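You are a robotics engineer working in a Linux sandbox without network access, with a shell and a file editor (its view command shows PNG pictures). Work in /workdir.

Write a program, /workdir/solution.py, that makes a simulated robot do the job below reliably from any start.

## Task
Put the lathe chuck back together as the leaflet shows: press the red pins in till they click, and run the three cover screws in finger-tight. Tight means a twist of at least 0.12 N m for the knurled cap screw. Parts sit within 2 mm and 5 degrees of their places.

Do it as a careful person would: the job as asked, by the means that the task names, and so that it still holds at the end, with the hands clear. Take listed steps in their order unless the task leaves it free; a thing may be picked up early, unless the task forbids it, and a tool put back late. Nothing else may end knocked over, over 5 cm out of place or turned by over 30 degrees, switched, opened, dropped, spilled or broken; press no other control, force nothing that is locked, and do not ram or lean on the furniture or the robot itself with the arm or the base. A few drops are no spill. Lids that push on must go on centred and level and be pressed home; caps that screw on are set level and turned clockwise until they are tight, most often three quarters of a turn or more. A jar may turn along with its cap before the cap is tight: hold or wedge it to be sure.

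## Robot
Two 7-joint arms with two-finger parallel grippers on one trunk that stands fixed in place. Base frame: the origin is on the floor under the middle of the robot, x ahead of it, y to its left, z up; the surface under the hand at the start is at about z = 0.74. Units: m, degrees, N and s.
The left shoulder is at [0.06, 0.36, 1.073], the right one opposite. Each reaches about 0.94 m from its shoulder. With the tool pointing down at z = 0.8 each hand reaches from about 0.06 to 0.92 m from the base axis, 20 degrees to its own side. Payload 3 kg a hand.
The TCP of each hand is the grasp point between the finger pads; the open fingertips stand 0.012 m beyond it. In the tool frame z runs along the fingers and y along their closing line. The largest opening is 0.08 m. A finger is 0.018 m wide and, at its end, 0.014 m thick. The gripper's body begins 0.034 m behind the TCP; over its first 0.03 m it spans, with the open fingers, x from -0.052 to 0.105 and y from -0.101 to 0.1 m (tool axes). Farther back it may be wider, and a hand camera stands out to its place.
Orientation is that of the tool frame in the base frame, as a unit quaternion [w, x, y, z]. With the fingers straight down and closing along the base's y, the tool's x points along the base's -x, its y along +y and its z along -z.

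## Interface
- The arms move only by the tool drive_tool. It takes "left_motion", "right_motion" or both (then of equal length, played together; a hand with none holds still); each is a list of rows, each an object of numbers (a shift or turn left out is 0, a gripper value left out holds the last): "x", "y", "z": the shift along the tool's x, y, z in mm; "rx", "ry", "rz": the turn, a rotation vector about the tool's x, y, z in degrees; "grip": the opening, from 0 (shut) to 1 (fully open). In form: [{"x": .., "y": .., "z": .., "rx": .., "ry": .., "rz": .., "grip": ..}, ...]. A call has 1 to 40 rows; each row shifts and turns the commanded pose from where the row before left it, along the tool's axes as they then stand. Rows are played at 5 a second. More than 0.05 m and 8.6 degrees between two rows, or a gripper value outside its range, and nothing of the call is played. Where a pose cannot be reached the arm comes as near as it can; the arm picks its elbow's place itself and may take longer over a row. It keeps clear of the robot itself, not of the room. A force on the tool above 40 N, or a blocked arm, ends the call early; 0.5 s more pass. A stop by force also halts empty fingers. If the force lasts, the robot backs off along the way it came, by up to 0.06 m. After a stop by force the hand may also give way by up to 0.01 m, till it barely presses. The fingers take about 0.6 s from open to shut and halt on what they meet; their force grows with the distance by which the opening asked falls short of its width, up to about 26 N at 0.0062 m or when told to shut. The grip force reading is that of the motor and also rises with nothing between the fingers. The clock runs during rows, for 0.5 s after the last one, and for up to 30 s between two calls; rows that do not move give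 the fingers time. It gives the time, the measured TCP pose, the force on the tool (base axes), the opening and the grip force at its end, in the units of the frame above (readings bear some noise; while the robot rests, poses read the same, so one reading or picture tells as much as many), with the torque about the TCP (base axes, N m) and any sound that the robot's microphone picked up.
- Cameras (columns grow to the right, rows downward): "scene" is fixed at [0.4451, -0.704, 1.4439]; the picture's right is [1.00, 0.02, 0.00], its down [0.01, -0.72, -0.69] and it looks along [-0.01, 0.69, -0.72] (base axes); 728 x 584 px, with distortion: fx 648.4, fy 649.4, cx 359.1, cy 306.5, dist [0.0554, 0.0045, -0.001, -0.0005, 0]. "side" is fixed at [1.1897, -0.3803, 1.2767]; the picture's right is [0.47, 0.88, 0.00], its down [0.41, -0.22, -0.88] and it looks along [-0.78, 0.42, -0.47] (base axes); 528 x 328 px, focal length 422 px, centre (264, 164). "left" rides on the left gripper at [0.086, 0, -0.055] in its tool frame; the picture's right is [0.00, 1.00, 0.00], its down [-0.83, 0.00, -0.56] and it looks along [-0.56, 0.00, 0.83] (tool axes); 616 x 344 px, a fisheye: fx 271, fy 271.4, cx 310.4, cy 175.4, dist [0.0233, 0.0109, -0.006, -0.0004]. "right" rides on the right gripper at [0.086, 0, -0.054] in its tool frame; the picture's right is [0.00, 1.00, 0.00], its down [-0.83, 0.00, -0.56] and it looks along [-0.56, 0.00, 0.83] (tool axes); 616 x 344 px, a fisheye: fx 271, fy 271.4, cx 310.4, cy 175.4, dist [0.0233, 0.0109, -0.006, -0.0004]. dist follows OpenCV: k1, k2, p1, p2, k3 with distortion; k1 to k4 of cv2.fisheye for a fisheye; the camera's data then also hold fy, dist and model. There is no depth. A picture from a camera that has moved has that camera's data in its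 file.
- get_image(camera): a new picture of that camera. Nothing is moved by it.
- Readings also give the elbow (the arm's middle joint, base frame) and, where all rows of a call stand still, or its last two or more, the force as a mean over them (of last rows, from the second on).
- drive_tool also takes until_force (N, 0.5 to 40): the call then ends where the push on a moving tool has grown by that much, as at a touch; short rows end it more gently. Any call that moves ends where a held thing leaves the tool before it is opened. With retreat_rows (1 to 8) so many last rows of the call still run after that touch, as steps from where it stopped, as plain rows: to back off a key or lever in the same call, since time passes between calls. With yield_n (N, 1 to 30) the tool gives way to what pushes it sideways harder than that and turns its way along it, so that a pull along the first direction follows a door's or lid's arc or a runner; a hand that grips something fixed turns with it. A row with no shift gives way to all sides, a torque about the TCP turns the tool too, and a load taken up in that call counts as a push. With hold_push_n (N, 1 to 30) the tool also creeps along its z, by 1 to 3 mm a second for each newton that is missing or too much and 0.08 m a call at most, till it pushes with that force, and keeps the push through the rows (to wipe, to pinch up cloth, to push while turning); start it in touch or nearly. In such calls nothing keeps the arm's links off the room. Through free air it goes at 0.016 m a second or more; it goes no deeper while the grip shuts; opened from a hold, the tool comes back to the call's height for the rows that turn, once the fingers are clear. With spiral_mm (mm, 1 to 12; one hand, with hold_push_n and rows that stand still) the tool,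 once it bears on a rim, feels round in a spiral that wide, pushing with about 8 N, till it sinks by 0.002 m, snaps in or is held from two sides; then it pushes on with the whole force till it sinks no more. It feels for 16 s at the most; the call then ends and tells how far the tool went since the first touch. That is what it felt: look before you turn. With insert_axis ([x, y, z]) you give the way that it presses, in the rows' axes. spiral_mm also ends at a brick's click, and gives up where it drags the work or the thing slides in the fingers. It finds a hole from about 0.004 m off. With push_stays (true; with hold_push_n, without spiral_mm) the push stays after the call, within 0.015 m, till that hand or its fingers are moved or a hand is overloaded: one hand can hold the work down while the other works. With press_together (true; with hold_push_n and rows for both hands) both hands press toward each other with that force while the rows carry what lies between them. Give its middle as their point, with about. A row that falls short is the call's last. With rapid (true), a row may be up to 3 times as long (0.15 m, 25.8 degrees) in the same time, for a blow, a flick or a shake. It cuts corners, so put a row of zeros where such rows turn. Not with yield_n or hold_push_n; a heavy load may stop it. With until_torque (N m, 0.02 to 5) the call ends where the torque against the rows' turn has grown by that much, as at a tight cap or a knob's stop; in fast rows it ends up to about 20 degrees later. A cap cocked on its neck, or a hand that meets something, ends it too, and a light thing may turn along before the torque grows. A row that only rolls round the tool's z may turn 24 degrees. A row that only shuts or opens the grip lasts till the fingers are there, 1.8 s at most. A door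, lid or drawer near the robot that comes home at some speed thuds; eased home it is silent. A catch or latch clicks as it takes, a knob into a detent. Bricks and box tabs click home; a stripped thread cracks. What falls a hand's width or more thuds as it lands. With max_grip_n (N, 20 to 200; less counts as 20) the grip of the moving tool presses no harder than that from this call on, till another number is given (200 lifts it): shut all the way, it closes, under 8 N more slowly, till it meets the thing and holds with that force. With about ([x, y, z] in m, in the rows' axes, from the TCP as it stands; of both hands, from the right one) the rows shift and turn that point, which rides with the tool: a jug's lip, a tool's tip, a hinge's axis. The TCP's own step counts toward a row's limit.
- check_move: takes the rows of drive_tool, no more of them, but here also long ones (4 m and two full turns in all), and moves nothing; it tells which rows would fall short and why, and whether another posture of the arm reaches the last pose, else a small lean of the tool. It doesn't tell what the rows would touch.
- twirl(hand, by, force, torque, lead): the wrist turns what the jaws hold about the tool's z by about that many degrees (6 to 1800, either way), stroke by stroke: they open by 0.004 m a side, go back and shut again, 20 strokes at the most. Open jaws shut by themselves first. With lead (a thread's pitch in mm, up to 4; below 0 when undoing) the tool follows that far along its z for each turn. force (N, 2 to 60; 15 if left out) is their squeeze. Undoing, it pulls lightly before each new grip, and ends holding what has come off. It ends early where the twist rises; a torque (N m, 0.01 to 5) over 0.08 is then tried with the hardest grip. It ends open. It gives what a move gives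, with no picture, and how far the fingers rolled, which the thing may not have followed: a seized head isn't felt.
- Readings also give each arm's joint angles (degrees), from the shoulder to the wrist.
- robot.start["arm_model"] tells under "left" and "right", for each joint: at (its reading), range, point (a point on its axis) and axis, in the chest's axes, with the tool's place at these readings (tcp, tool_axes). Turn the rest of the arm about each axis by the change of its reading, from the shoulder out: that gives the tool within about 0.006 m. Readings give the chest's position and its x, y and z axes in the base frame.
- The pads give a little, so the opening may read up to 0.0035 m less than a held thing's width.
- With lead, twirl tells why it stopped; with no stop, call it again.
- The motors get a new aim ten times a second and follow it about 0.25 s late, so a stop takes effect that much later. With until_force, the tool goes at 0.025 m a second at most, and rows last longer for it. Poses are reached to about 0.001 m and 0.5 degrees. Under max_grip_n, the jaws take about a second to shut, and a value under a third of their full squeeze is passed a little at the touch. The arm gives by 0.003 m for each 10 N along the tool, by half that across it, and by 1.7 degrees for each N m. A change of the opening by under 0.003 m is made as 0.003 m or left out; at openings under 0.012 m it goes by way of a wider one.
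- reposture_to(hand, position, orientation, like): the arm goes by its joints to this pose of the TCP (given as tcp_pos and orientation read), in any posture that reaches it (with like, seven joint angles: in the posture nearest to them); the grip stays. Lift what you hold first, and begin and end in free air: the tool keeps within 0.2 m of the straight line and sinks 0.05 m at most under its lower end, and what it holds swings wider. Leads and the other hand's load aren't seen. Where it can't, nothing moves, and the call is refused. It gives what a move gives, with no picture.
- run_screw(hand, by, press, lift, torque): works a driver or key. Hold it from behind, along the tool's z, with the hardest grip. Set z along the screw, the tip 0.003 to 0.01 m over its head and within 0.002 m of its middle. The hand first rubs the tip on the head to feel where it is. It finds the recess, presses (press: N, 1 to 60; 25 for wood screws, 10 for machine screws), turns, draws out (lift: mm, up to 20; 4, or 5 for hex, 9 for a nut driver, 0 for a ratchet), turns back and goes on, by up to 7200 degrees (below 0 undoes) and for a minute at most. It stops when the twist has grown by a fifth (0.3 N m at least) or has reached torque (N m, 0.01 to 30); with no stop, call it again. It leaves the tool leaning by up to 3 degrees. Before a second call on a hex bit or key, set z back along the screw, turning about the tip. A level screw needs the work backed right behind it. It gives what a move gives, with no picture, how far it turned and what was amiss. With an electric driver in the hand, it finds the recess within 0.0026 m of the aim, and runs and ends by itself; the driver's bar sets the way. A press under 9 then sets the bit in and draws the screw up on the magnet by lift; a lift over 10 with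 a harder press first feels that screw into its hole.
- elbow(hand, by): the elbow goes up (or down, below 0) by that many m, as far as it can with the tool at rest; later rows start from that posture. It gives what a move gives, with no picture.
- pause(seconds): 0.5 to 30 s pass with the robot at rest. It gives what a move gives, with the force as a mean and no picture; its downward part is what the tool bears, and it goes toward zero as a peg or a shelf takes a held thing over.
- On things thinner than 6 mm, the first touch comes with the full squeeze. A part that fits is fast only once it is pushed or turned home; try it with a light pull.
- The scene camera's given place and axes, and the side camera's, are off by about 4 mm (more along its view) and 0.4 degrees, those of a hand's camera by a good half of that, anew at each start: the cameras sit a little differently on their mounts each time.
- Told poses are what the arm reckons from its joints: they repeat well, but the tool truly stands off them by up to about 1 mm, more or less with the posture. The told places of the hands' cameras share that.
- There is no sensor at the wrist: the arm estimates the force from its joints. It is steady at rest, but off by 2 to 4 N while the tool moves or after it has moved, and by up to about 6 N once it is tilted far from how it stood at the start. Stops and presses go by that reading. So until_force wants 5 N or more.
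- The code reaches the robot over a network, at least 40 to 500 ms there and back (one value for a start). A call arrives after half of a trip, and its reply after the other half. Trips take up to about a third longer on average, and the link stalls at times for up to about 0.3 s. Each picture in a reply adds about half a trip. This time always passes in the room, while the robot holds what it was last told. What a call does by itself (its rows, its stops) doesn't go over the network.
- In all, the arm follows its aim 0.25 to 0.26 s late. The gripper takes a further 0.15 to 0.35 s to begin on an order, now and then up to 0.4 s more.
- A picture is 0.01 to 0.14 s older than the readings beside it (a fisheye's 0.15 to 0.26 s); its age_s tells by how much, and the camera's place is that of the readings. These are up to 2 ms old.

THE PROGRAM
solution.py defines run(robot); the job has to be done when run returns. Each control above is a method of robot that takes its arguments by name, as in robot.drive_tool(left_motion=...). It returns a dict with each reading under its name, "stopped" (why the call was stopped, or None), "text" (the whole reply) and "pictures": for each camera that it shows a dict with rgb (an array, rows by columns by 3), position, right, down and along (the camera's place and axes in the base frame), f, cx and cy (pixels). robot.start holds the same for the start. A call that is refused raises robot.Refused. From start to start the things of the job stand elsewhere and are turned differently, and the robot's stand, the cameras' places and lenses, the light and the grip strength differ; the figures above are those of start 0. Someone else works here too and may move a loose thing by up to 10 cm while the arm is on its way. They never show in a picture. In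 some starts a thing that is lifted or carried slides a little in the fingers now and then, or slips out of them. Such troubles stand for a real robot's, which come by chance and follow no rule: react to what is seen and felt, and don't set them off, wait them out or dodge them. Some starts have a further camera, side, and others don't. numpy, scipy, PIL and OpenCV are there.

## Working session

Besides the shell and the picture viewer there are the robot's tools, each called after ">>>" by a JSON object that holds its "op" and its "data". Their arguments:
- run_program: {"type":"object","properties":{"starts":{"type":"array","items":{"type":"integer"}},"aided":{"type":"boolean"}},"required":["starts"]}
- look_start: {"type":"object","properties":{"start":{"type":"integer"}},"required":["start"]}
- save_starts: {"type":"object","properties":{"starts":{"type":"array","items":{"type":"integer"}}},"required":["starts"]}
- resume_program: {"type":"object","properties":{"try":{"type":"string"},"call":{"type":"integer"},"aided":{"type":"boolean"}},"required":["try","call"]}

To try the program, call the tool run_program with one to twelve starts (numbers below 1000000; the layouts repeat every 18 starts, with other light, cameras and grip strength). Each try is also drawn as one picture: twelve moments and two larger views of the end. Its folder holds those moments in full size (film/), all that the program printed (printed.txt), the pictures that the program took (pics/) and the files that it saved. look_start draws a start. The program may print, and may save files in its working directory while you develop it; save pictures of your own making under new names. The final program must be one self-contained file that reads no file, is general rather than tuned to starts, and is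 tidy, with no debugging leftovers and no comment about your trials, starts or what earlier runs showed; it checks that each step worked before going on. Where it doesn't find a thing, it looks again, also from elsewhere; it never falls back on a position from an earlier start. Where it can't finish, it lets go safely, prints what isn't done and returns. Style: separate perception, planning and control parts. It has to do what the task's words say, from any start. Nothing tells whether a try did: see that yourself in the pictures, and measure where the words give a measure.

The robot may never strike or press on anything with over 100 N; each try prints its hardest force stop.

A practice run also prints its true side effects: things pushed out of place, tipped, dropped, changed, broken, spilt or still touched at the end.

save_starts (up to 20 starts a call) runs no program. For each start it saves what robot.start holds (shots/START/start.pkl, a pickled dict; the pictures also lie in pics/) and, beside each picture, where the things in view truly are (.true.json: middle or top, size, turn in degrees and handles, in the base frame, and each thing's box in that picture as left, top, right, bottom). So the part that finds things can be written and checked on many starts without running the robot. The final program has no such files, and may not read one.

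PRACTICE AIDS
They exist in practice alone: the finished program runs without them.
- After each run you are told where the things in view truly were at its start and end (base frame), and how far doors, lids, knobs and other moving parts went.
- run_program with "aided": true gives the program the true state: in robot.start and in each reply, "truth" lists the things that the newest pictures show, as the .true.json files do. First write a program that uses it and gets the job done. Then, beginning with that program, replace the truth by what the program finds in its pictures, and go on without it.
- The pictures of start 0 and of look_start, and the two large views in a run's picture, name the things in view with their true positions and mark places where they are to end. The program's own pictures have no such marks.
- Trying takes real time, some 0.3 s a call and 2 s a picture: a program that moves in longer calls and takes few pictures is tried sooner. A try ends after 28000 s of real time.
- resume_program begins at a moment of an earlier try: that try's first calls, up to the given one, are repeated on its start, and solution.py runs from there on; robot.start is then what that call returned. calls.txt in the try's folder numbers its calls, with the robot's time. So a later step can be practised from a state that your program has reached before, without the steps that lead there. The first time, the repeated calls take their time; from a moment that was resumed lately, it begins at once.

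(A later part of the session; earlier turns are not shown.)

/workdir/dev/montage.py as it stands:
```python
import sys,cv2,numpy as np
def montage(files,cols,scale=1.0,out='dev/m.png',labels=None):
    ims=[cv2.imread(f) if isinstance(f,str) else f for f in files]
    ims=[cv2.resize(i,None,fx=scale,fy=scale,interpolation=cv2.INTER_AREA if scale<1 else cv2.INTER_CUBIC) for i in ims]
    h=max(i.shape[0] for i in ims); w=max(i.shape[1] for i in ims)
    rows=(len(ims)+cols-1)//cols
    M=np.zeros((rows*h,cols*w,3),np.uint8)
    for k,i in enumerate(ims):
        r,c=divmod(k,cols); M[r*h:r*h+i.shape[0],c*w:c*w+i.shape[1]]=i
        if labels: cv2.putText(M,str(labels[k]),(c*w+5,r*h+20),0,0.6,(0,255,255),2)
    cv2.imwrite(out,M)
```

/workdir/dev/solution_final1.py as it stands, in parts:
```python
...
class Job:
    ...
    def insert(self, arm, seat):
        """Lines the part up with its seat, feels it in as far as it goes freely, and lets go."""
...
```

```bash
cd /workdir && cat src/b_shapes.py src/c_fit.py
```

```text
# ======================================================================================================
# Known shapes
# ======================================================================================================

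# A tint is the way a surface stands out from its surroundings, in (log red/green, log blue/green, log light).
ANY, RED, GREEN, ORANGE, BEIGE, DARK, STEEL = range(7)
TINTS = np.array([[0, 0, 0], [2, 1.2, 0], [-2.5, -2.5, 0], [2.5, -2.5, 0], [0, -7, 0], [0, 0, -2.5], [5, -5, 0]])

# Points along edges. An edge with a drop tops a wall, whose foot is the outline where the wall faces the eye.
Edges = namedtuple("Edges", "point tangent outward drop inside outside")


def joined(pieces):
    return Edges(*map(np.concatenate, zip(*pieces)))


def chosen(edges, keep):
    return Edges(*(field[keep] for field in edges))


def edges_at(point, tangent, outward, inside=ANY, outside=ANY, drop=0.0):
    ones = np.ones(len(point), int)
    return Edges(point, tangent * ones[:, None], outward * ones[:, None], drop * ones, inside * ones, outside * ones)


def line_edges(start, end, outward, count, inside, drop=0.0):
    start, end = np.asarray(start, float), np.asarray(end, float)
    along = (np.arange(count)[:, None] + 0.5) / count
    return edges_at(start + along * (end - start), unit(end - start), outward, inside, drop=drop)


def circle_edges(centre, radius, inside=ANY, drop=0.0, hole=False, count=None):
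    count = count or int(np.clip(2.5 * radius, 16, 72))
    radial = heading(360 * (np.arange(count) + 0.5) / count)
    return edges_at(centre + radius * radial, np.cross(Z, radial), -radial if hole else radial, inside, drop=drop)


class Shape:
    """A solid of revolution about z, given by the corners (z, radius, tint of the face that follows),
    with further edges of its own. `blank` tells where on it no edge is to be looked for, and `least_score` how well
    it has to fit a picture to be believed."""

    def __init__(self, name, profile=(), extra=(), blank=None, least_score=0.22):
        self.name, self.extra, self.blank, self.least_score = name, list(extra), blank, least_score
        corners = np.array(profile, float).reshape(-1, 3)
        self.z, self.r, self.tint = corners[:, 0], corners[:, 1], corners[:-1, 2].astype(int)
        self.rims = [circle_edges(z * Z, r) for z, r in zip(self.z, self.r) if r > 0]

    @property
    def skin(self):
        """Points all over the shape."""
        return np.vstack([edges.point[::2] for edges in self.rims + self.extra])

    def top_at(self, radius):
        """The height of the solid's upper face at these distances from its axis."""
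        share = (radius[..., None] - self.r[:-1]) / (np.diff(self.r) + 1e-9)
        return np.where((share >= 0) & (share <= 1), self.z[:-1] + share * np.diff(self.z), -np.inf).max(-1)

    def first_hit(self, eye, targets):
        """How far along the way from the eye to each target the solid is met (1 at the target), and its tint."""
        rise = np.where(np.diff(self.z) == 0, 1e-3, np.diff(self.z))
        slope, way = np.diff(self.r) / rise, (targets - eye)[:, None, :]
        r_eye, r_way = self.r[:-1] + slope * (eye[2] - self.z[:-1]), slope * way[..., 2]
        a = way[..., 0] ** 2 + way[..., 1] ** 2 - r_way ** 2
        b = way[..., 0] * eye[0] + way[..., 1] * eye[1] - r_eye * r_way
        square = b ** 2 - a * (eye[0] ** 2 + eye[1] ** 2 - r_eye ** 2)
        t = (-b + np.array([-1, 1])[:, None, None] * np.sqrt(np.abs(square))) / (a + 1e-12)
        share = (eye[2] + t * way[..., 2] - self.z[:-1]) / rise
        t = np.where((square > 0) & (share >= 0) & (share <= 1) & (t > 0), t, np.inf).min(0)
        return t.min(1), np.where(np.isfinite(t.min(1)), self.tint[t.argmin(1)], ANY)

    def flanks(self, eye):
        """The lines along which the eye grazes the round faces."""
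        out, bearing = np.hypot(eye[0], eye[1]) + 1e-9, np.degrees(np.arctan2(eye[1], eye[0]))
        for z0, z1, r0, r1 in zip(self.z, self.z[1:], self.r, self.r[1:]):
            cosine = (r0 + (r1 - r0) * (eye[2] - z0) / (z1 - z0)) / out if abs(z1 - z0) > 3 else 1
            for side in (-1, 1) if abs(cosine) < 1 else ():
                radial = heading(bearing + side * np.degrees(np.arccos(cosine)))
                yield line_edges(z0 * Z + r0 * radial, z1 * Z + r1 * radial, radial, 6, ANY)

    def outline(self, eye):
        """The edges that an eye at this place in the shape's frame sees, with the tints on both sides."""
        pieces = [e._replace(point=e.point - Z * (e.drop * (((eye - e.point) * e.outward).sum(1) > 0))[:, None])
                  for e in self.extra]
        if not self.rims:
            return joined(pieces)
        own = joined(self.rims + list(self.flanks(eye)))
        if self.blank:
            own = chosen(own, ~self.blank(own.point))
        across = unit(np.cross(own.point - eye, own.tangent))
        own = own._replace(outward=across, inside=self.first_hit(eye, own.point - 0.4 * across)[1],
                           outside=self.first_hit(eye, own.point + 0.4 * across)[1])
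        edges = joined([own] + pieces)
        hidden_by = (1 - self.first_hit(eye, edges.point)[0]) * np.linalg.norm(edges.point - eye, axis=1)
        return chosen(edges, hidden_by < 0.6)

    def distance(self, points):
        """The distance from points in the shape's frame to a stack of cylinders that holds it."""
        return np.min([tube_distance(points, min(z0, z1), max(z0, z1), max(r0, r1))
                       for z0, z1, r0, r1 in zip(self.z, self.z[1:], self.r, self.r[1:]) if z1 > z0 + 3], 0)


class Rod(Shape):
    """A pin, screw or pinion: z runs from its thick end to the end that goes in first.
    `head` is the z of the thick part's middle, `shank` the width of the thin part."""

    def __init__(self, name, profile, head, shank=None, **more):
        super().__init__(name, profile, **more)
        self.back, self.tip, self.radius = self.z.min(), self.z.max(), self.r.max()
        self.head, self.shank, self.width = head, shank, 2 * self.radius
        self.middle = (self.back + self.tip) / 2


class Disc(Shape):
    """The gear, ring or cover, with z up from its underside. It is held by its hub, which is `width` across, with the
    TCP at grip_height, and its underside comes to rest at seat, measured up from the chuck's rim."""

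    def __init__(self, name, profile, width, grip_height, seat, **more):
        super().__init__(name, profile, **more)
        self.width, self.grip_height, self.seat, self.head = width, grip_height, seat, grip_height - 8
        self.back, self.tip, self.middle = 0.0, self.z.max(), self.z.max() / 2
        self.radius = level_distance(self.skin, 0).max()

    def distance(self, points):
        return np.minimum(super().distance(points), tube_distance(points, 0, 8, self.radius))


TABLE = 740.0
RIM_HEIGHT, PLATE_HEIGHT = 70.0, 10.0
PLATE_TOP, CAVITY_FLOOR = PLATE_HEIGHT - RIM_HEIGHT, -36.0
RIM_RADIUS, CAVITY_RADIUS, PLATE_RADIUS, HOLE_CIRCLE = 69.3, 50.6, 97.5, 60.0
PIN_ANGLES, SCREW_ANGLES = (0, 120, 240), (60, 180, 300)
BORE_DEPTH, PINION_HOME, EAR_TOP, SCREW_PITCH = 16.0, 72.0, 5.0, 1.5
BLOCK_SIZE, BLOCK_STEPS, BLOCK_RISER = (157.0, 210.0), (10.0, 18.0), -7.5
CRADLE_PLACES, CRADLE_HEIGHT, RAIL_HEIGHT = (-65, 0, 65), 21.0, 16.3
BLOCK_HOLES = vector(*combinations((13, 58.5), CRADLE_PLACES, BLOCK_STEPS[1]))
LEAFLET_SIZE = (193.0, 420.0, 265.0)


def under_ear(points):
    bearing = wrap(np.degrees(np.arctan2(points[:, 1], points[:, 0])), 120)
    return (np.abs(bearing) < 16) & (np.hypot(points[:, 0], points[:, 1]) > 45)


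def ear_edges():
    for angle in PIN_ANGLES:
        out, side, top = heading(angle), heading(angle + 90), 7.7 * Z
        yield circle_edges(HOLE_CIRCLE * out + top, 5.5, GREEN, drop=4.2, hole=True, count=20)
        yield line_edges(69.3 * out - 3 * side + top, 69.3 * out + 3 * side + top, out, 3, GREEN, drop=4.2)
        for sign in (-1, 1):
            yield line_edges(53 * out + sign * 12.2 * side + top, 63 * out + sign * 10 * side + top, sign * side,
                             5, GREEN, drop=4.2)


def block_edges():
    (x, y), (low, high) = np.array(BLOCK_SIZE) / 2, BLOCK_STEPS
    yield line_edges((-x, -y, low), (-x, y, low), -X, 24, BEIGE, low)
    yield line_edges((x, -y, high), (x, y, high), X, 24, BEIGE, high)
    for sign in (-1, 1):
        yield line_edges((-x, sign * y, low), (BLOCK_RISER, sign * y, low), sign * Y, 10, BEIGE, low)
        yield line_edges((BLOCK_RISER, sign * y, high), (x, sign * y, high), sign * Y, 10, BEIGE, high)
    for hole in BLOCK_HOLES:
        yield circle_edges(hole, 5 if hole[0] > 30 else 3.3, DARK, count=8)


def leaflet_edges():
    x, y, height = LEAFLET_SIZE[0] / 2, LEAFLET_SIZE[1] / 2, LEAFLET_SIZE[2]
    yield line_edges((-x, -y, 0), (-x, y, 0), -X, 30, STEEL)
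    for sign in (-1, 1):
        yield line_edges((-x, sign * y, 0), (-x / 2, sign * y, height / 2), sign * Y, 15, STEEL)


PIN = Rod("red pin", [(-10.7, 0, RED), (-10.7, 5.8, RED), (0, 6.15, RED), (0, 2.85, STEEL), (9.8, 2.85, STEEL),
                      (9.8, 0, ANY)], head=-5.4, shank=6, least_score=0.31)
SCREW = Rod("screw", [(-9.9, 0, DARK), (-9.9, 7.95, DARK), (0, 8.1, DARK), (0, 4.65, DARK), (12.8, 4.0, DARK),
                      (12.8, 0, ANY)], head=-5, shank=8, least_score=0.27,
            extra=[circle_edges(-9.9 * Z, 4.2, DARK, count=12)])
PINION = Rod("pinion", [(0.3, 0, STEEL), (0.3, 8.8, STEEL), (9, 8.8, STEEL), (9, 4.7, STEEL), (18, 4.7, STEEL),
                        (18, 8.9, STEEL), (27, 8.95, DARK), (46.3, 5.45, DARK), (46.3, 0, ANY)], head=13.5,
             least_score=0.21)
GEAR = Disc("scroll gear", [(1, 20.1, DARK), (1.7, 49.65, DARK), (8.8, 49.25, DARK), (10.9, 25.85, DARK),
                            (23.9, 25.6, DARK), (23.7, 20.4, DARK), (1, 20.1, ANY)],
            width=52, grip_height=27, seat=-36.0)
RING = Disc("thrust ring", [(0.5, 20.45, ORANGE), (0.7, 25.8, ORANGE), (8.3, 25.6, ORANGE), (8.2, 20.45, ORANGE),
                            (0.5, 20.45, ANY)], width=52, grip_height=13.5, seat=-12.0)
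COVER = Disc("cover", [(1.4, 14.65, GREEN), (3.6, 52.2, GREEN), (7.9, 51.4, GREEN), (8.3, 26.9, GREEN),
                       (19.6, 26.85, GREEN), (19.7, 15.15, GREEN), (1.4, 14.65, ANY)],
             width=54, grip_height=23, seat=-2.5, extra=ear_edges(), blank=under_ear)
CHUCK = Shape("chuck", [(PLATE_TOP - PLATE_HEIGHT, PLATE_RADIUS, DARK), (PLATE_TOP, PLATE_RADIUS, DARK),
                        (PLATE_TOP, RIM_RADIUS, STEEL), (0, RIM_RADIUS, STEEL), (-0.9, CAVITY_RADIUS, STEEL),
                        (CAVITY_FLOOR, CAVITY_RADIUS, STEEL), (CAVITY_FLOOR, 0, ANY)],
              extra=[circle_edges(HOLE_CIRCLE * heading(angle), radius, DARK)
                     for angles, radius in ((PIN_ANGLES, 3.75), (SCREW_ANGLES, 5.25)) for angle in angles],
              blank=lambda points: (points[:, 2] < -30) & (np.hypot(points[:, 0], points[:, 1]) < RIM_RADIUS + 1))
BLOCK = Shape("block", extra=block_edges())
LEAFLET = Shape("leaflet", extra=leaflet_edges())

# The hand camera in the tool's frame, as drawn; each one sits a little off it.
CAMERA_MOUNT = shift(85.7, 0, -54.3) @ turn(Y, -34.27) @ turn(Z, 90)
FINGERTIP, PAD_BACK, PAD_HALF, FINGER_THICKNESS, FULL_OPENING = 12.0, -6.0, 9.0, 14.5, 80.0
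PAD_LOOK = (8.35, -4.8, 9.25, 9.65)  # the front, back, tip and thickness of a pad's dark part


def finger_boxes(opening):
    """The fingers as boxes (low corner, high corner) in the tool's frame."""
    steps = np.array([[(-PAD_HALF, 0, PAD_BACK), (PAD_HALF, FINGER_THICKNESS, FINGERTIP)],
                      [(-10, 9, -15), (10, 21, PAD_BACK)], [(-11, 12, -34), (11, 28, -15)]]) + opening / 2 * Y
    return np.concatenate([steps, np.sort(steps * [1, -1, 1], axis=1)])


def pad_shape(opening, mount):
    """The edges of the dark finger pads, in the frame of a camera with this mount."""
    front, back, tip, thickness = PAD_LOOK
    pieces = []
    for sign in (-1, 1):
        inner, outer = sign * (opening / 2 + 3), sign * (opening / 2 + thickness)
        pieces += [line_edges((front, outer, back + 1), (front, outer, tip - 1), sign * Y, 10, DARK),
                   line_edges((2 - PAD_HALF, outer, back), (front - 2, outer, back), sign * Y, 10, DARK),
                   line_edges((front, inner, tip), (front, outer - sign, tip), Z, 8, DARK)]
    edges, to_camera = joined(pieces), inverse(mount)
    return Shape("pads", extra=[edges._replace(point=apply(to_camera, edges.point),
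                                               tangent=edges.tangent @ to_camera[:3, :3].T,
                                               outward=edges.outward @ to_camera[:3, :3].T)])


# ======================================================================================================
# Perception: pictures, and fitting a known shape to their edges
# ======================================================================================================

def tone_of(rgb):
    logs = np.log(rgb + 6)
    return np.stack([logs[..., 0] - logs[..., 1], logs[..., 2] - logs[..., 1], logs.mean(-1)], -1)


def blocked_by_boxes(boxes, eye, targets):
    """Whether the way from the eye to each target leads through one of the boxes."""
    crossings = (boxes - eye) / ((targets - eye)[:, None, None, :] + 1e-9)
    enter, leave = crossings.min(2).max(-1), crossings.max(2).min(-1)
    return ((enter < leave) & (enter < 0.99) & (leave > 0)).any(1)


class View:
    """A picture from a hand's fisheye camera, with the poses of camera and tool when it was taken."""

    def __init__(self, picture, tool, mount, opening):
        self.tool, self.mount, self.opening = tool, mount, opening
        self.focal = np.array([picture["f"], picture.get("fy", picture["f"])])
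        self.centre, self.distortion = np.array([picture["cx"], picture["cy"]]) - 0.5, picture.get("dist", [0] * 4)
        self.rgb = cv2.GaussianBlur(np.asarray(picture["rgb"], np.float32), (0, 0), 0.6)
        self.size = np.array(self.rgb.shape[1::-1])

    @property
    def pose(self):
        return self.tool @ self.mount

    def from_tool(self):
        """The same picture, with the tool's frame in place of the base frame."""
        view = copy.copy(self)
        view.tool = frame()
        return view

    def project(self, points):
        local = apply(inverse(self.pose), points)
        off_axis = np.hypot(local[..., 0], local[..., 1]) + 1e-9
        angle = np.minimum(np.arctan2(off_axis, local[..., 2]), 1.4)
        bent = angle * np.polyval(np.r_[self.distortion[3::-1], 1], angle ** 2)
        return self.centre + self.focal * local[..., :2] * (bent / off_axis)[..., None]

    def in_picture(self, pixels):
        inside = (pixels > 3).all(-1) & (pixels < self.size - [4, 22]).all(-1)
        return inside & (np.linalg.norm((pixels - self.centre) / self.focal, axis=-1) < 1.08)

    def sees(self, points):
        seen = self.in_picture(self.project(points))
        if self.opening is None:
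            return seen
        return seen & ~blocked_by_boxes(finger_boxes(self.opening), place(self.mount),
                                        apply(inverse(self.tool), points))

    def sample(self, pixels, image=None):
        pixels = np.asarray(pixels, np.float32)
        return cv2.remap(self.rgb if image is None else image, pixels[..., 0], pixels[..., 1], cv2.INTER_LINEAR,
                         borderMode=cv2.BORDER_REPLICATE)


Matches = namedtuple("Matches", "view point pixel normal weight strength")
# The score (0 to 1) tells how well a shape's edges fit on average; the evidence also counts how many are seen.
Fit = namedtuple("Fit", "pose score evidence")


def edge_strength(edges, contrast, inner, outer):
    """How much a contrast between these colours counts as each of the edges (along the first axis)."""
    step, agreement = tone_of(inner) - tone_of(outer), []
    for tint, sign in ((edges.inside, 1), (edges.outside, -1)):
        along = sign * (step * TINTS[tint][:, None]).sum(-1)
        agreement.append(np.clip(np.where((tint == STEEL)[:, None], np.abs(along), along), 0, 1))
    crease = (edges.inside == edges.outside)[:, None]
    return contrast / (contrast + 0.15) * np.where(crease, 0.45, 0.15 + 0.85 * np.maximum(*agreement))


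def contrast_of(step, inner, outer):
    return np.linalg.norm(step, axis=-1) / (np.linalg.norm(inner + outer, axis=-1) / 2 + 60)


def match_edges(shape, pose, view, reach):
    """For each visible edge point, the likeliest edge in the picture within about `reach` pixels across it."""
    edges = shape.outline(apply(inverse(pose), place(view.pose)))
    edges = chosen(edges, view.sees(apply(pose, edges.point)))
    if len(edges.point) < 3:
        return None
    pixel, ahead, outside = (view.project(apply(pose, edges.point + 0.2 * step))
                             for step in (0, edges.tangent, edges.outward))
    normal = unit(ahead - pixel) @ [[0, 1], [-1, 0]]
    normal *= np.sign(((outside - pixel) * normal).sum(1))[:, None]
    half = int(5 * reach) + 5
    offsets = np.arange(-half, half + 1) / 2
    colour = view.sample(pixel[:, None] + offsets[:, None] * normal[:, None])
    contrast = contrast_of(colour[:, 6:-2] - colour[:, 2:-6], colour[:, :-8], colour[:, 8:])
    strength, offsets = edge_strength(edges, contrast, colour[:, :-8], colour[:, 8:]), offsets[4:-4]
    before, here, after = contrast[:, :-2], contrast[:, 1:-1], contrast[:, 2:]
    merit = strength[:, 1:-1] * (here >= before) * (here >= after) * np.exp(-0.5 * (offsets[1:-1] / reach) ** 2)
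    best = np.arange(len(pixel)), merit.argmax(1)
    between = 0.25 * (before - after)[best] / ((before + after - 2 * here)[best] - 1e-9)
    found = pixel + (offsets[1:-1][best[1]] + np.clip(between, -0.25, 0.25))[:, None] * normal
    crease = edges.inside == edges.outside
    return Matches(view, edges.point, found, normal, merit[best] ** 2, merit[best] / np.where(crease, 0.6, 1))


def scan(shape, views, pose, shifts):
    """A rough score of the shape's outline for each of many shifts of this pose."""
    score = np.zeros(len(shifts))
    for view in views:
        edges = shape.outline(apply(inverse(pose), place(view.pose)))
        inner, outer = (view.sample(view.project(apply(pose, edges.point + side * edges.outward)[:, None] + shifts))
                        for side in (-1.7, 1.7))
        score += edge_strength(edges, contrast_of(inner - outer, inner, outer), inner, outer).mean(0)
    return score


def fit_shape(shape, views, guess, spread, reaches=(5, 3, 1.5, 1.2), pivot=frame()):
    """Moves the shape from its guessed pose onto the edges in the views. `spread` says how far it may be off along
    and about the axes of `pivot`, a pose in the shape's frame."""
    def posed(values):
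        return guess @ pivot @ motion(values * spread) @ inverse(pivot)

    spread, state = np.asarray(spread, float), np.zeros(6)
    for reach in reaches:
        matches = [m for m in (match_edges(shape, posed(state), view, reach) for view in views) if m]
        if not matches:
            return Fit(guess, 0.0, 0.0)
        weight = np.concatenate([m.weight for m in matches])
        for _ in range(3):
            poses = posed(state + 1e-3 * np.vstack([np.zeros(6), np.eye(6)]))
            error = np.hstack([((m.view.project(apply(poses, m.point)) - m.pixel) * m.normal).sum(-1)
                               for m in matches])
            slope = (error[1:] - error[0]) / 1e-3
            trust = 1.5 * weight / (1 + (error[0] / (0.5 * reach)) ** 2)
            state -= np.linalg.solve(slope * trust @ slope.T + np.eye(6), slope * trust @ error[0] + state)
    strength = np.concatenate([m.strength for m in matches])
    return Fit(posed(state), strength.mean(), (strength - 0.1).sum())


def best_fit(shape, views, guesses, spread, reach=5, pivot=frame()):
    """Tries many guesses roughly, and refines the three best."""
    rough = [fit_shape(shape, views, guess, spread, (reach, reach / 2, 1.5), pivot) for guess in guesses]
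    fits = [fit_shape(shape, views, fit.pose, spread, (2.5, 1.5, 1.2, 1.2), pivot)
            for fit in sorted(rough, key=lambda fit: -fit.score)[:3]]
    return max(fits, key=lambda fit: fit.score)


def calibrate_mount(views):
    """The camera's true pose on the hand, from where the finger pads appear in pictures with the jaws open."""
    views, told = [view.from_tool() for view in views], views[0].mount
    for view in views:
        view.opening = None
    along, across = combinations((-2.5, 0, 2.5), (-2.5, 0, 2.5))
    fit = best_fit(pad_shape(FULL_OPENING, told), views, told @ shift(along, across), (2, 2, 2, 0.15, 0.15, 0.15))
    return fit._replace(pose=told @ inverse(fit.pose) @ told)
```

```bash
cd /workdir && cat src/f_planning.py
```

```text
# ======================================================================================================
# Planning: where the hands can be, and how they get there
# ======================================================================================================

class Setback(Exception):
    """A step did not work out; the job looks afresh and tries it again."""


class Lost(Setback):
    """A part has left the fingers, or is not where it was put."""


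class NoWay(Setback):
    """A move was not begun, for want of a route or because the robot refused it."""


class Kinematics:
    """An arm's joints, from the model that the robot gives at the start."""
    EASY_POSTURE = np.array([15.0, 15, 10, 130, 0, 45, 0])
    STIFFNESS = np.array([0.3, 0.06, 0.3, 0.06, 0.15, 0.06, 0])
    MARGINS = np.array([(10, -10), (8, -8), (10, -10), (15, -7), (10, -10), (8, -8), (14, -14)])

    def __init__(self, start, side):
        model = start["arm_model"][side]
        chest = frame(np.transpose(start["chest axes"]), 1000 * np.array(start["chest position"]))
        self.inward = -1 if side == "left" else 1
        self.rest, self.limits = np.array(model["at"]), np.array(model["range"], float)
        self.pivots = apply(chest, 1000 * np.array(model["point"]))
        self.axes = unit(np.array(model["axis"]) @ chest[:3, :3].T)
        self.tool = chest @ frame(np.transpose(model["tool_axes"]), 1000 * np.array(model["tcp"]))

    def forward(self, joints):
        """The tool poses, and the joints' pivots and axes, for a stack of postures."""
        carried, pivots, axes = frame() * np.ones((len(joints), 1, 1)), [], []
        for pivot, axis, angle in zip(self.pivots, self.axes, (joints - self.rest).T):
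            pivots.append(apply(carried, pivot))
            axes.append(carried[:, :3, :3] @ axis)
            carried = carried @ frame(origin=pivot) @ turn(axis, angle) @ frame(origin=-pivot)
        return carried @ self.tool, np.stack(pivots, 1), np.stack(axes, 1)

    def solve(self, goals):
        """An easy posture for each goal, and whether it gets there well within the joints' ranges."""
        joints = np.tile(self.EASY_POSTURE, (len(goals), 1))
        (low, high), middle = (self.limits + self.MARGINS).T, self.limits[6].mean()
        joints[:, 6] = self.twist_to(goals, joints)
        for step in range(40):
            tools, pivots, axes = self.forward(joints)
            twist = Rotation.from_matrix(goals[:, :3, :3] @ np.swapaxes(tools[:, :3, :3], 1, 2)).as_rotvec()
            error = np.hstack([place(goals) - place(tools), 300 * twist])
            jacobian = np.radians(np.dstack([np.cross(axes, place(tools)[:, None] - pivots), 300 * axes]))
            ease = (self.EASY_POSTURE - joints) * self.STIFFNESS * (step < 28)
            change = self.joint_step(jacobian, error, ease)
            free = ~(((joints <= low) & (change < 0)) | ((joints >= high) & (change > 0))) | (np.arange(7) == 6)
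            change = self.joint_step(jacobian * free[..., None], error, ease * free)
            joints += change * np.minimum(1, 20 / (np.abs(change).max(1, keepdims=True) + 1e-9))
            joints[:, :6] = np.clip(joints[:, :6], low[:6], high[:6])
            joints[:, 6] = middle + wrap(joints[:, 6] - middle)
        return joints, (np.linalg.norm(error, axis=1) < 1.5) & (joints[:, 6] > low[6]) & (joints[:, 6] < high[6])

    @staticmethod
    def joint_step(jacobian, error, ease):
        """The change of the joints nearest to `ease` that takes the tool's error away."""
        gain = jacobian @ np.linalg.inv(np.swapaxes(jacobian, 1, 2) @ jacobian + 0.03 * np.eye(6))
        return ease + (gain @ (error - (ease[:, None] @ jacobian)[:, 0])[..., None])[..., 0]

    def twist_to(self, goals, joints):
        tools, _, axes = self.forward(joints)
        step = inverse(tools) @ goals
        roll = np.degrees(np.arctan2(step[:, 1, 0] - step[:, 0, 1], step[:, 0, 0] + step[:, 1, 1]))
        return joints[:, 6] + roll * np.sign((axes[:, 6] * axis_of(tools)).sum(1))

    def strain(self, joints):
        return np.abs((joints - self.EASY_POSTURE) * self.STIFFNESS).sum(-1) / 10

    def cramp(self, joints):
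        """How near the wrist is to the end of its roll, and the elbow to being folded up or stretched out."""
        roll_left, elbow = np.abs(joints[..., 6, None] - self.limits[6]).min(-1), joints[..., 3]
        cramp = 0.8 * ramp(roll_left, 40, 14) + 2.5 * ramp(elbow, 150, 168) + 3 * ramp(elbow, 50, 28)
        return np.where(elbow < 28, np.inf, cramp)

    def link_balls(self, joints):
        """The centres of balls of LINK_RADIUS that hold the forearm, which bulges to one side of the wrist."""
        _, pivots, axes = self.forward(joints)
        line = pivots[:, 4:5] + np.linspace(0, 1, 6)[:, None] * (pivots[:, 3:4] - pivots[:, 4:5])
        return np.hstack([line, line[:, :3] + self.inward * vector(62, 58, 40)[:, None] * axes[:, 5:6]])


LINK_RADIUS, WRIST_RADIUS, BASE_RADIUS, GREATEST_STRAIN = 68.0, 47.0, 125.0, 3.0
# The gripper's body, the camera on its strut, and what stands out from the wrist, in the tool's frame.
HAND_BOXES = [((-21, -102, -55), (21, 102, -35)), ((-27, -102, -126), (27, 102, -55)),
              ((-52, -19, -78), (-27, 19, -44)), ((72, -13, -84), (108, 13, -49)), ((27, -6, -98), (72, 6, -69)),
              ((-33, -40, -110), (33, 40, -78)), ((-33, 30, -157), (33, 94, -112))]


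def box_points(low, high, spacing):
    counts = 1 + np.ceil(np.subtract(high, low) / spacing).astype(int)
    points = vector(*combinations(*map(np.linspace, low, high, counts)))
    return points[box_distance(points, low, high) > -0.1]


def hand_balls(opening, load=None):
    """Points on the hand, and on the part (shape, pose in the hand) it carries, with the room each is to keep."""
    fingers = np.vstack([box_points(low, high, 6 if high[2] > 0 else 11) for low, high in finger_boxes(opening)])
    angle, back = combinations(np.arange(0, 360, 30), np.linspace(-110, -260, 5))
    rest = [box_points(low, high, 19 if high[2] > -50 else 36) for low, high in HAND_BOXES]
    points = np.vstack([fingers] + rest + [WRIST_RADIUS * heading(angle) + vector(z=back)])
    room = np.interp(points[:, 2], (-200, -35, -34, PAD_BACK - 1, PAD_BACK), (8, 3, 2, 2, 0.8))
    if load:
        carried = apply(load[1], load[0].skin[::2])
        points, room = np.vstack([points, carried]), np.r_[room, np.zeros(len(carried))]
    return points, room


class Planner:
    def __init__(self, scene, shoulders):
        self.scene, self.shoulders = scene, shoulders

    def room(self, tools, opening, ignore=(), load=None):
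        """For each tool pose, the room to spare towards the things on the table, and towards the table."""
        points, keep = hand_balls(opening, load)
        placed = apply(tools, points)
        clearance = np.min([self.scene.clearance(placed, ignore)]
                           + [level_distance(placed, shoulder) - BASE_RADIUS for shoulder in self.shoulders], 0)
        return (clearance - keep).min(-1), (placed[..., 2] - TABLE - keep).min(-1)

    def link_room(self, arm, joints):
        centres = arm.kinematics.link_balls(joints)
        return np.minimum(self.scene.clearance(centres), centres[..., 2] - TABLE).min(-1) - LINK_RADIUS

    def costs(self, arm, tools, opening, ignore=(), load=None, wish=8.0):
        """What each tool pose costs in tightness and strain (infinite where it cannot be taken), and its posture."""
        cost, joints = np.full(len(tools), np.inf), np.zeros((len(tools), 7))
        room, above = np.hstack([np.zeros((2, 0))] + [self.room(tools[i:i + 200], opening, ignore, load)
                                                      for i in range(0, len(tools), 200)])
        free = (room > 0) & (above > -0.1) & (place(tools)[:, 1] * arm.sign > -270)
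        if free.any():
            joints[free], reached = arm.kinematics.solve(tools[free])
            strain = arm.kinematics.strain(joints[free])
            reached &= (strain < GREATEST_STRAIN) & (self.link_room(arm, joints[free]) > 0)
            tightness = arm.kinematics.cramp(joints[free]) + 4 * ramp(room[free], wish, 0) ** 2
            cost[free] = np.where(reached, strain + tightness, np.inf)
        return cost, joints

    def lifts(self, arm, pose):
        """The pose and those straight above it that the arm can take, as (pose, posture)."""
        poses = raised(pose, np.array([0, 25, 50, 80, 130, 200, 280]))
        poses = poses[poses[:, 2, 3] <= max(pose[2, 3], 1100)]
        joints, reached = arm.kinematics.solve(poses)
        clear = self.room(poses, arm.opening, load=arm.load)[0] > 0
        reached &= clear & (arm.kinematics.strain(joints) < GREATEST_STRAIN)
        count = 1 + int(np.cumprod(reached[1:]).sum())
        return list(zip(poses[:count], joints[:count]))

    def route(self, arm, goal, refused):
        """Stops (pose, posture) that lead to the goal: straight up and down at the ends, by the joints between.
        A stop without a posture is reached in a straight line. No leg is like one of those refused."""
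        def usable(leg):
            return all(np.abs(leg - other).max() > 7 for other in refused) and self.leg_room(arm, *leg) > margin

        rises, falls = [(arm.tool, arm.joints)] + self.lifts(arm, arm.tool)[1:], self.lifts(arm, goal)
        ends = sorted(product(rises, falls), key=lambda pair: sum(pose[2, 3] for pose, _ in pair))
        turning = downward(vector(*combinations([430], (150 * arm.sign, 330 * arm.sign), (950, 1070))), 180)
        detours = [[]] + [[stop] for stop in zip(turning, arm.kinematics.solve(turning)[0])]
        for margin, between in product((15, 6), detours):
            for rise, fall in ends:
                stops = [rise] + between + [fall]
                if all(usable(np.array([a[1], b[1]])) for a, b in zip(stops, stops[1:])):
                    return [(rise[0], None)] + stops[1:] + [(goal, None)]
        raise NoWay("there is no clear way for the %s hand" % arm.side)

    def leg_room(self, arm, start, end):
        joints = start + np.linspace(0, 1, 6 + int(np.abs(end - start).max() / 7))[:, None] * (end - start)
        tools = arm.kinematics.forward(joints)[0]
        room, above = self.room(tools, arm.opening, load=arm.load)
        other, hand = arm.other, apply(tools, hand_balls(arm.opening)[0][::2])
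        to_hand = cKDTree(apply(other.tool, hand_balls(other.opening)[0])).query(hand)[0].min()
        to_links = cKDTree(other.kinematics.link_balls(other.joints[None])[0]).query(hand)[0].min() - LINK_RADIUS
        return min(room.min(), above.min() - 15, self.link_room(arm, joints).min(), to_hand - 10, to_links)

    def viewpoints(self, arm, target, earlier, distances, ignore):
        """The best tool poses from which the camera has a clear, close view of the target, unlike the earlier views."""
        yaw, pitch, distance = combinations(np.arange(0, 360, 30), (-22, 0, 18, 34), distances)
        tools = downward(np.zeros(3), yaw, pitch)
        cameras = tools @ arm.mount
        eyes = target - distance[:, None] * axis_of(cameras)
        tools = frame(origin=eyes - place(cameras)) @ tools
        cost, joints = self.costs(arm, raised(tools, -18), FULL_OPENING, wish=15)
        cost += 6 * ramp(self.scene.sight(eyes, target, ignore), 6, 0)
        cost += distance / 40 + np.abs(pitch) / 25 + np.abs(joints - arm.joints).max(1) / 120
        for view in earlier:
            cost += 6 * ramp(angle_between(eyes - target, place(view.pose) - target), 45, 15)
        return [tools[i] for i in np.argsort(cost)[:9:3] if np.isfinite(cost[i])]
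```

```bash
cd /workdir && cat src/g_grasps.py; cat runs/032_start7203/printed.txt
```

```text
# ======================================================================================================
# Planning: how parts are taken, passed on and put in their places
# ======================================================================================================

HOVER, HEAD_GRIP, PINION_GRIP = 45.0, 14.0, 6.0
TIGHT = 0.125  # N m

# Tool poses that close from `opening` on a part `width` wide (None if unknown), and how awkward each one is.
Grips = namedtuple("Grips", "tools width opening cost")
Grasp = namedtuple("Grasp", "arm tool width opening direct")


class Seat:
    """A place in the chuck, at an angle round it, and the part that has been set into it."""

    def __init__(self, shape, angle=0):
        self.shape, self.angle, self.part, self.arm, self.done = shape, angle, None, None, False

    def pose(self, chuck, short=0.0):
        """The part's pose when it is home, or short of that by so much."""
        if isinstance(self.shape, Disc):
            return chuck @ upright((self.shape.seat + short) * Z, self.angle)
        if self.shape is PINION:
            home = lying(PINION_HOME * heading(self.angle) - BORE_DEPTH * Z, self.angle + 180)
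        else:
            home = lying(HOLE_CIRCLE * heading(self.angle) + (self.shape is SCREW) * EAR_TOP * Z, self.angle, -90)
        return chuck @ home @ shift(z=-short)

    def fingertips(self, chuck, height, yaw):
        """The tool's pose with its fingertips this far over where the head of the pin or screw is to end."""
        return downward(place(self.pose(chuck, height)) + (FINGERTIP - self.shape.back) * Z, yaw)

    def holds(self, part, chuck):
        """Whether the part is in this seat, if not yet home."""
        off = inverse(self.pose(chuck)) @ part.pose
        in_line = level_distance(place(off), 0) < 2.5 and angle_between(axis_of(off), Z) < 8
        return in_line and abs(off[2, 3]) < self.let_go + 3

    @property
    def entry(self):
        """How far short of home the part is lined up with its place."""
        if isinstance(self.shape, Disc):
            return 14 - self.shape.seat
        return self.shape.tip + (RIM_RADIUS - PINION_HOME + 6 if self.shape is PINION else 6)

    @property
    def let_go(self):
        """How far short of home the fingers let go of it."""
        return {PINION: 14.0, PIN: 5.0, SCREW: 6.7}.get(self.shape, 0.0)

    @property
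    def release_opening(self):
        return self.shape.width + 7

    @property
    def rolls(self):
        """The turns about its own axis with which the part may go in."""
        return {COVER: PIN_ANGLES, PINION: (0, -7, 7, -13, 13)}.get(self.shape, tuple(range(0, 360, 30)))


def pinch(point, yaw, pitch):
    """Tool poses whose fingertips reach down to the point and no lower, however they lean."""
    corner = 5 * np.abs(np.sin(np.radians(pitch)))
    return downward(point + vector(z=corner), yaw, pitch) @ shift(x=4 * np.sign(pitch), z=-FINGERTIP)


def astride(shape):
    """The tool's pose, in the frame of a rod that lies flat, with which the rod is taken to be put in: a pinion by
    its outer collar, a pin or screw by its shank with the head left free."""
    above, along = (8.6, PINION_GRIP) if shape is PINION else (FINGERTIP + 1.2 - shape.radius, PAD_HALF + 2)
    return frame(np.stack([Z, Y, -X], 1), vector(above, 0, along))


def direct_grips(part):
    """Grips from which the part can go on to its seat. A disc is taken by its hub."""
    shape = part.shape
    if isinstance(shape, Disc):
        yaw, pitch = combinations(np.arange(0, 360, 15), (0, 15, 30, -15))
        return [Grips(part.pose @ pinch((shape.grip_height - FINGERTIP) * Z, yaw, pitch), shape.width,
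                      shape.width + spare, cost + np.abs(pitch) / 8 + (shape is COVER) * np.abs(wrap(yaw, 120)) / 30)
                for spare, cost in ((20, 0), (8, 1.5))]
    if shape is PINION:
        roll, flip = combinations((0, -7, 7, -13, 13), (0, 180))
        tools = part.pose @ turn(Z, roll) @ shift(np.abs(roll) / 8) @ astride(shape) @ turn(Z, flip)
        return [Grips(tools, shape.width, shape.width + 12, np.abs(roll) / 4)]
    if abs(90 - angle_between(axis_of(part.pose), Z)) > 5:
        return []
    return [Grips((part.pose @ astride(shape))[None], shape.shank, shape.shank + spare, np.array([cost]))
            for spare, cost in ((12, 0), (6, 1))]


def rough_grips(part, turns, width=None):
    """Grips that can only move a rod to where it lies better, with the hand turned from its axis by these angles.
    They aim to have the rod deep between the pads and near their middle."""
    shape = part.shape
    turned, pitch, sideways, outward = combinations(turns, (-22, -11, 0, 6, 12, 18, 25, 34, 45), (-5.5, 0, 5.5),
                                                    (5.5, 7, 8.5, 9.8))
    bearing = yaw_of(part.pose, 2) + turned
    along = shape.head + (shape.middle - shape.head) * np.abs(heading(turned)[:, 1]) * np.hypot(*axis_of(part.pose)[:2])
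    aim, across = apply(part.pose, along[:, None] * Z), heading(bearing + 90)
    reach = ((apply(part.pose, shape.skin) - aim[:, None]) * across[:, None]).sum(-1)
    aim += across * (reach.max(1) + reach.min(1))[:, None] / 2
    tools = downward(aim, bearing, pitch) @ shift(x=-sideways, z=-outward)
    cost = np.abs(pitch) / 25 + outward / 2 + np.abs(sideways) / 5 + np.ptp(reach, axis=1) / 4
    return [Grips(tools, width, np.ptp(reach, axis=1).max() + spare, cost + 8 / spare) for spare in (10, 5)]


def grip_choices(part):
    """Kinds of grips, from the best to the last resort, and whether they are direct."""
    yield True, direct_grips(part)
    if isinstance(part.shape, Rod):
        rise = abs(90 - angle_between(axis_of(part.pose), Z))
        square = rough_grips(part, range(0, 360, 30) if rise > 70 else (0, 180, 12, -12, 168, 192), part.shape.width)
        yield False, square + (rough_grips(part, (90, 270)) if rise < 25 and part.shape is not PINION else [])
        yield False, rough_grips(part, [turned for turned in range(0, 360, 15) if turned % 180])


def lowering(load, opening):
    """The tool's pitch, and its height over the table, at which its load rests best there; and how ill it rests."""
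    shape, held = load
    pitch = np.arange(-45, 46)
    tools, (points, keep) = downward(np.zeros(3), 0, pitch), hand_balls(opening, load)
    needed = keep - apply(tools, points)[..., 2]
    height, drop = needed.max(1), needed.max(1) - needed[:, keep == 0].max(1)
    lean = angle_between(axis_of(tools @ held), Z)
    cost = drop + (lean if isinstance(shape, Disc) else np.abs(lean - 89.5)) / 8 + np.abs(pitch) / 60
    return pitch[cost.argmin()], height[cost.argmin()], cost.min()


def approach_costs(planner, arm, tools, opening, ignore=(), height=HOVER):
    """The cost of each tool pose, if it can also be reached straight down from that height."""
    cost = planner.costs(arm, tools, opening, ignore, wish=4)[0]
    for share in (0.35, 1):
        kept = np.flatnonzero(np.isfinite(cost))
        cost[kept] += 0.1 * planner.costs(arm, raised(tools[kept], share * height), opening, ignore)[0]
    return cost


def placing_costs(planner, arm, seat, helds, ignore=(), slack=0.0):
    """The cost of putting in a part held in each of these ways, for each roll with which it may go in,
    if the fingers may end short by `slack`."""
    def tools(short):
        return (seat.pose(planner.scene.chuck, short) @ turn(Z, seat.rolls) @ inverse(helds)[:, None]).reshape(-1, 4, 4)

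    cost = planner.costs(arm, tools(seat.let_go + slack), seat.shape.width, ignore, wish=0.5)[0]
    cost += approach_costs(planner, arm, tools(seat.entry), seat.release_opening, ignore)
    return (cost / 2 + angle_between(axis_of(tools(0)), -Z) / 10).reshape(len(helds), -1)


def misses(scene, tools):
    """How often the fingers have got no hold in about these poses."""
    return sum(((np.linalg.norm(place(tools) - place(missed), axis=1) < 4)
                & (angle_between(axis_of(tools, 0), axis_of(missed, 0)) < 9) for missed in scene.misses),
               np.zeros(len(tools), int))


def plan_grasp(planner, arms, part, seat):
    """The best grasp from which the part can go on to its seat, or failing that, one that can move it."""
    for direct, families in grip_choices(part):
        options = []
        for rank, arm in enumerate(arms):
            for grips in families:
                cost = grips.cost + approach_costs(planner, arm, grips.tools, grips.opening, [part]) + 0.7 * rank
                cost += np.array([0, 3, np.inf])[np.minimum(misses(planner.scene, grips.tools), 2)]
                best = [i for i in np.argsort(cost)[:12 if direct else 60] if np.isfinite(cost[i])]
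                helds = inverse(grips.tools[best]) @ part.pose
                if not direct:
                    cost[best] += [lowering((part.shape, held), grips.opening)[2] for held in helds]
                elif best and part.shape not in (PIN, SCREW):
                    cost[best] += placing_costs(planner, arm, seat, helds, [part]).min(1)
                options += [(cost[i], Grasp(arm, grips.tools[i], grips.width, grips.opening, direct))
                            for i in best if np.isfinite(cost[i])]
        if options:
            return min(options, key=lambda option: option[0])[1]
    raise Setback("no hand can get at the %s" % part.shape.name)


def plan_set_down(planner, arm):
    """A tool pose that lays the load on a free piece of the table, where it is easy to take again."""
    (shape, held), opening = arm.load, min(arm.opening + 8, FULL_OPENING)
    pitch, height, _ = lowering(arm.load, opening)
    spots, chosen_spots = planner.scene.free_table, []
    remoteness = (level_distance(spots, place(arm.tool)) + 2 * level_distance(spots, vector(540, 250 * arm.sign))
                  + 1e3 * (planner.scene.clearance(spots + 8 * Z) < min(shape.radius + 40, 58))
                  + 4 * np.maximum(200 - level_distance(spots, place(planner.scene.chuck)), 0)
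                  + 10 * sum(np.maximum(440 - level_distance(spots, shoulder), 0) for shoulder in planner.shoulders))
    while len(chosen_spots) < 12 and len(spots):
        chosen_spots.append(spots[remoteness.argmin()])
        remoteness = remoteness + 1e4 * (level_distance(spots, chosen_spots[-1]) < 50)
    rank, yaw = combinations(range(len(chosen_spots)), range(0, 360, 30))
    tools = downward(np.reshape(chosen_spots, (-1, 3))[rank] + (height + 0.2) * Z, yaw, pitch)
    cost = approach_costs(planner, arm, tools, opening) + rank / 3
    if isinstance(shape, Rod):
        rest = lying(place(tools @ held) * [1, 1, 0] + (TABLE + shape.radius) * Z, yaw_of(tools @ held, 2))
        cost += sum(np.minimum(planner.costs(arm, rest @ turn(X, swing) @ astride(shape), 30, wish=20)[0], 8)
                    for swing in (-20, 0, 20)) / 3
    if not np.isfinite(cost).any():
        raise Setback("there is no free place to lay the %s down" % shape.name)
    return tools[cost.argmin()]


def plan_meeting(planner, holder, towards):
    """The pose in which one hand offers the head of its pin or screw, and the pose, in that part's frame,
    in which the other hand takes it with its fingers crossed to the first one's."""
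    scene, taker = planner.scene, holder.other
    x, y, z, yaw, flip = combinations(np.arange(380, 660, 45), holder.sign * np.arange(-90, 231, 40), (850, 890, 950),
                                      (-20, 0, 20), (90, 270))
    spots = vector(x, y, z)
    cost = (level_distance(spots, towards) + level_distance(spots, place(holder.tool)) / 3 + 2 * (z - 850)) / 150
    cost += 6 * ramp(level_distance(spots, place(scene.chuck)), 150, 80) + (scene.support(spots) > TABLE)
    cost += np.abs(yaw) / 40
    offers, takes = downward(spots, 90 * holder.sign + yaw, -45), shift(z=-HEAD_GRIP) @ turn(Z, flip)
    for batch in np.array_split(np.argsort(cost), 8):
        taking = offers[batch] @ holder.load[1] @ takes[batch]
        total = cost[batch] + planner.costs(holder, offers[batch], 25, wish=35)[0]
        total += (planner.costs(taker, taking, 25, wish=35)[0] + planner.costs(taker, taking @ shift(z=-70), 25)[0]) / 2
        if np.isfinite(total).any():
            return offers[batch[total.argmin()]], takes[batch[total.argmin()]]
    raise Setback("the hands find no place to meet")


def plan_stroke(planner, arm, seat):
    """The yaw at which the hand begins each clockwise stroke on a screw, and how far the stroke goes."""
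    yaws = -np.arange(0, 360, 12)
    tools = downward(place(seat.pose(planner.scene.chuck)) + (HEAD_GRIP + 2) * Z, yaws)
    cost, joints = planner.costs(arm, tools, seat.release_opening)
    low, high = arm.kinematics.limits[6]
    ease = np.where(np.isfinite(cost), np.minimum(joints[:, 6] - low, high - joints[:, 6]) - 30, -1)
    for length in range(240, 47, -24):
        least = np.min([np.roll(ease, -step) for step in range(length // 12 + 1)], 0)
        if least.max() > 0:
            return yaws[least.argmax()], length
    raise Setback("there is no room to turn the screw")


Setback with the thrust ring: the thrust ring slipped out of the fingers.
Setback with the thrust ring: the thrust ring slipped out of the fingers.
Setback with the thrust ring: it is not where it was seen.
Setback with the thrust ring: it is nowhere to be seen.
Setback with the thrust ring: it is not where it was seen.
Setback with the thrust ring: it is nowhere to be seen.
Setback with the thrust ring: it is nowhere to be seen.
Setback with the thrust ring: it is nowhere to be seen.
Setback with the thrust ring: it is nowhere to be seen.
Setback with the thrust ring: it is nowhere to be seen.
Setback with the thrust ring: it is nowhere to be seen.
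Not done: the thrust ring at 0 degrees round the chuck.
Not done: the pinion at 0 degrees round the chuck.
Not done: the pinion at 120 degrees round the chuck.
Not done: the pinion at 240 degrees round the chuck.
Not done: the red pin at 0 degrees round the chuck.
Not done: the red pin at 120 degrees round the chuck.
Not done: the red pin at 240 degrees round the chuck.
Not done: the cover at 60 degrees round the chuck.
Not done: the screw at 60 degrees round the chuck.
Not done: the screw at 180 degrees round the chuck.
Not done: the screw at 300 degrees round the chuck.
```

```bash
cd /workdir && python -c "
import sys; sys.path.insert(0,'dev')
from montage import montage
d='runs/032_start7217/pics/'
montage([d+x for x in ('219_right.png','282_right.png','328_left.png','365_left.png')],2,1.2)"
```

```text
(no output)
```

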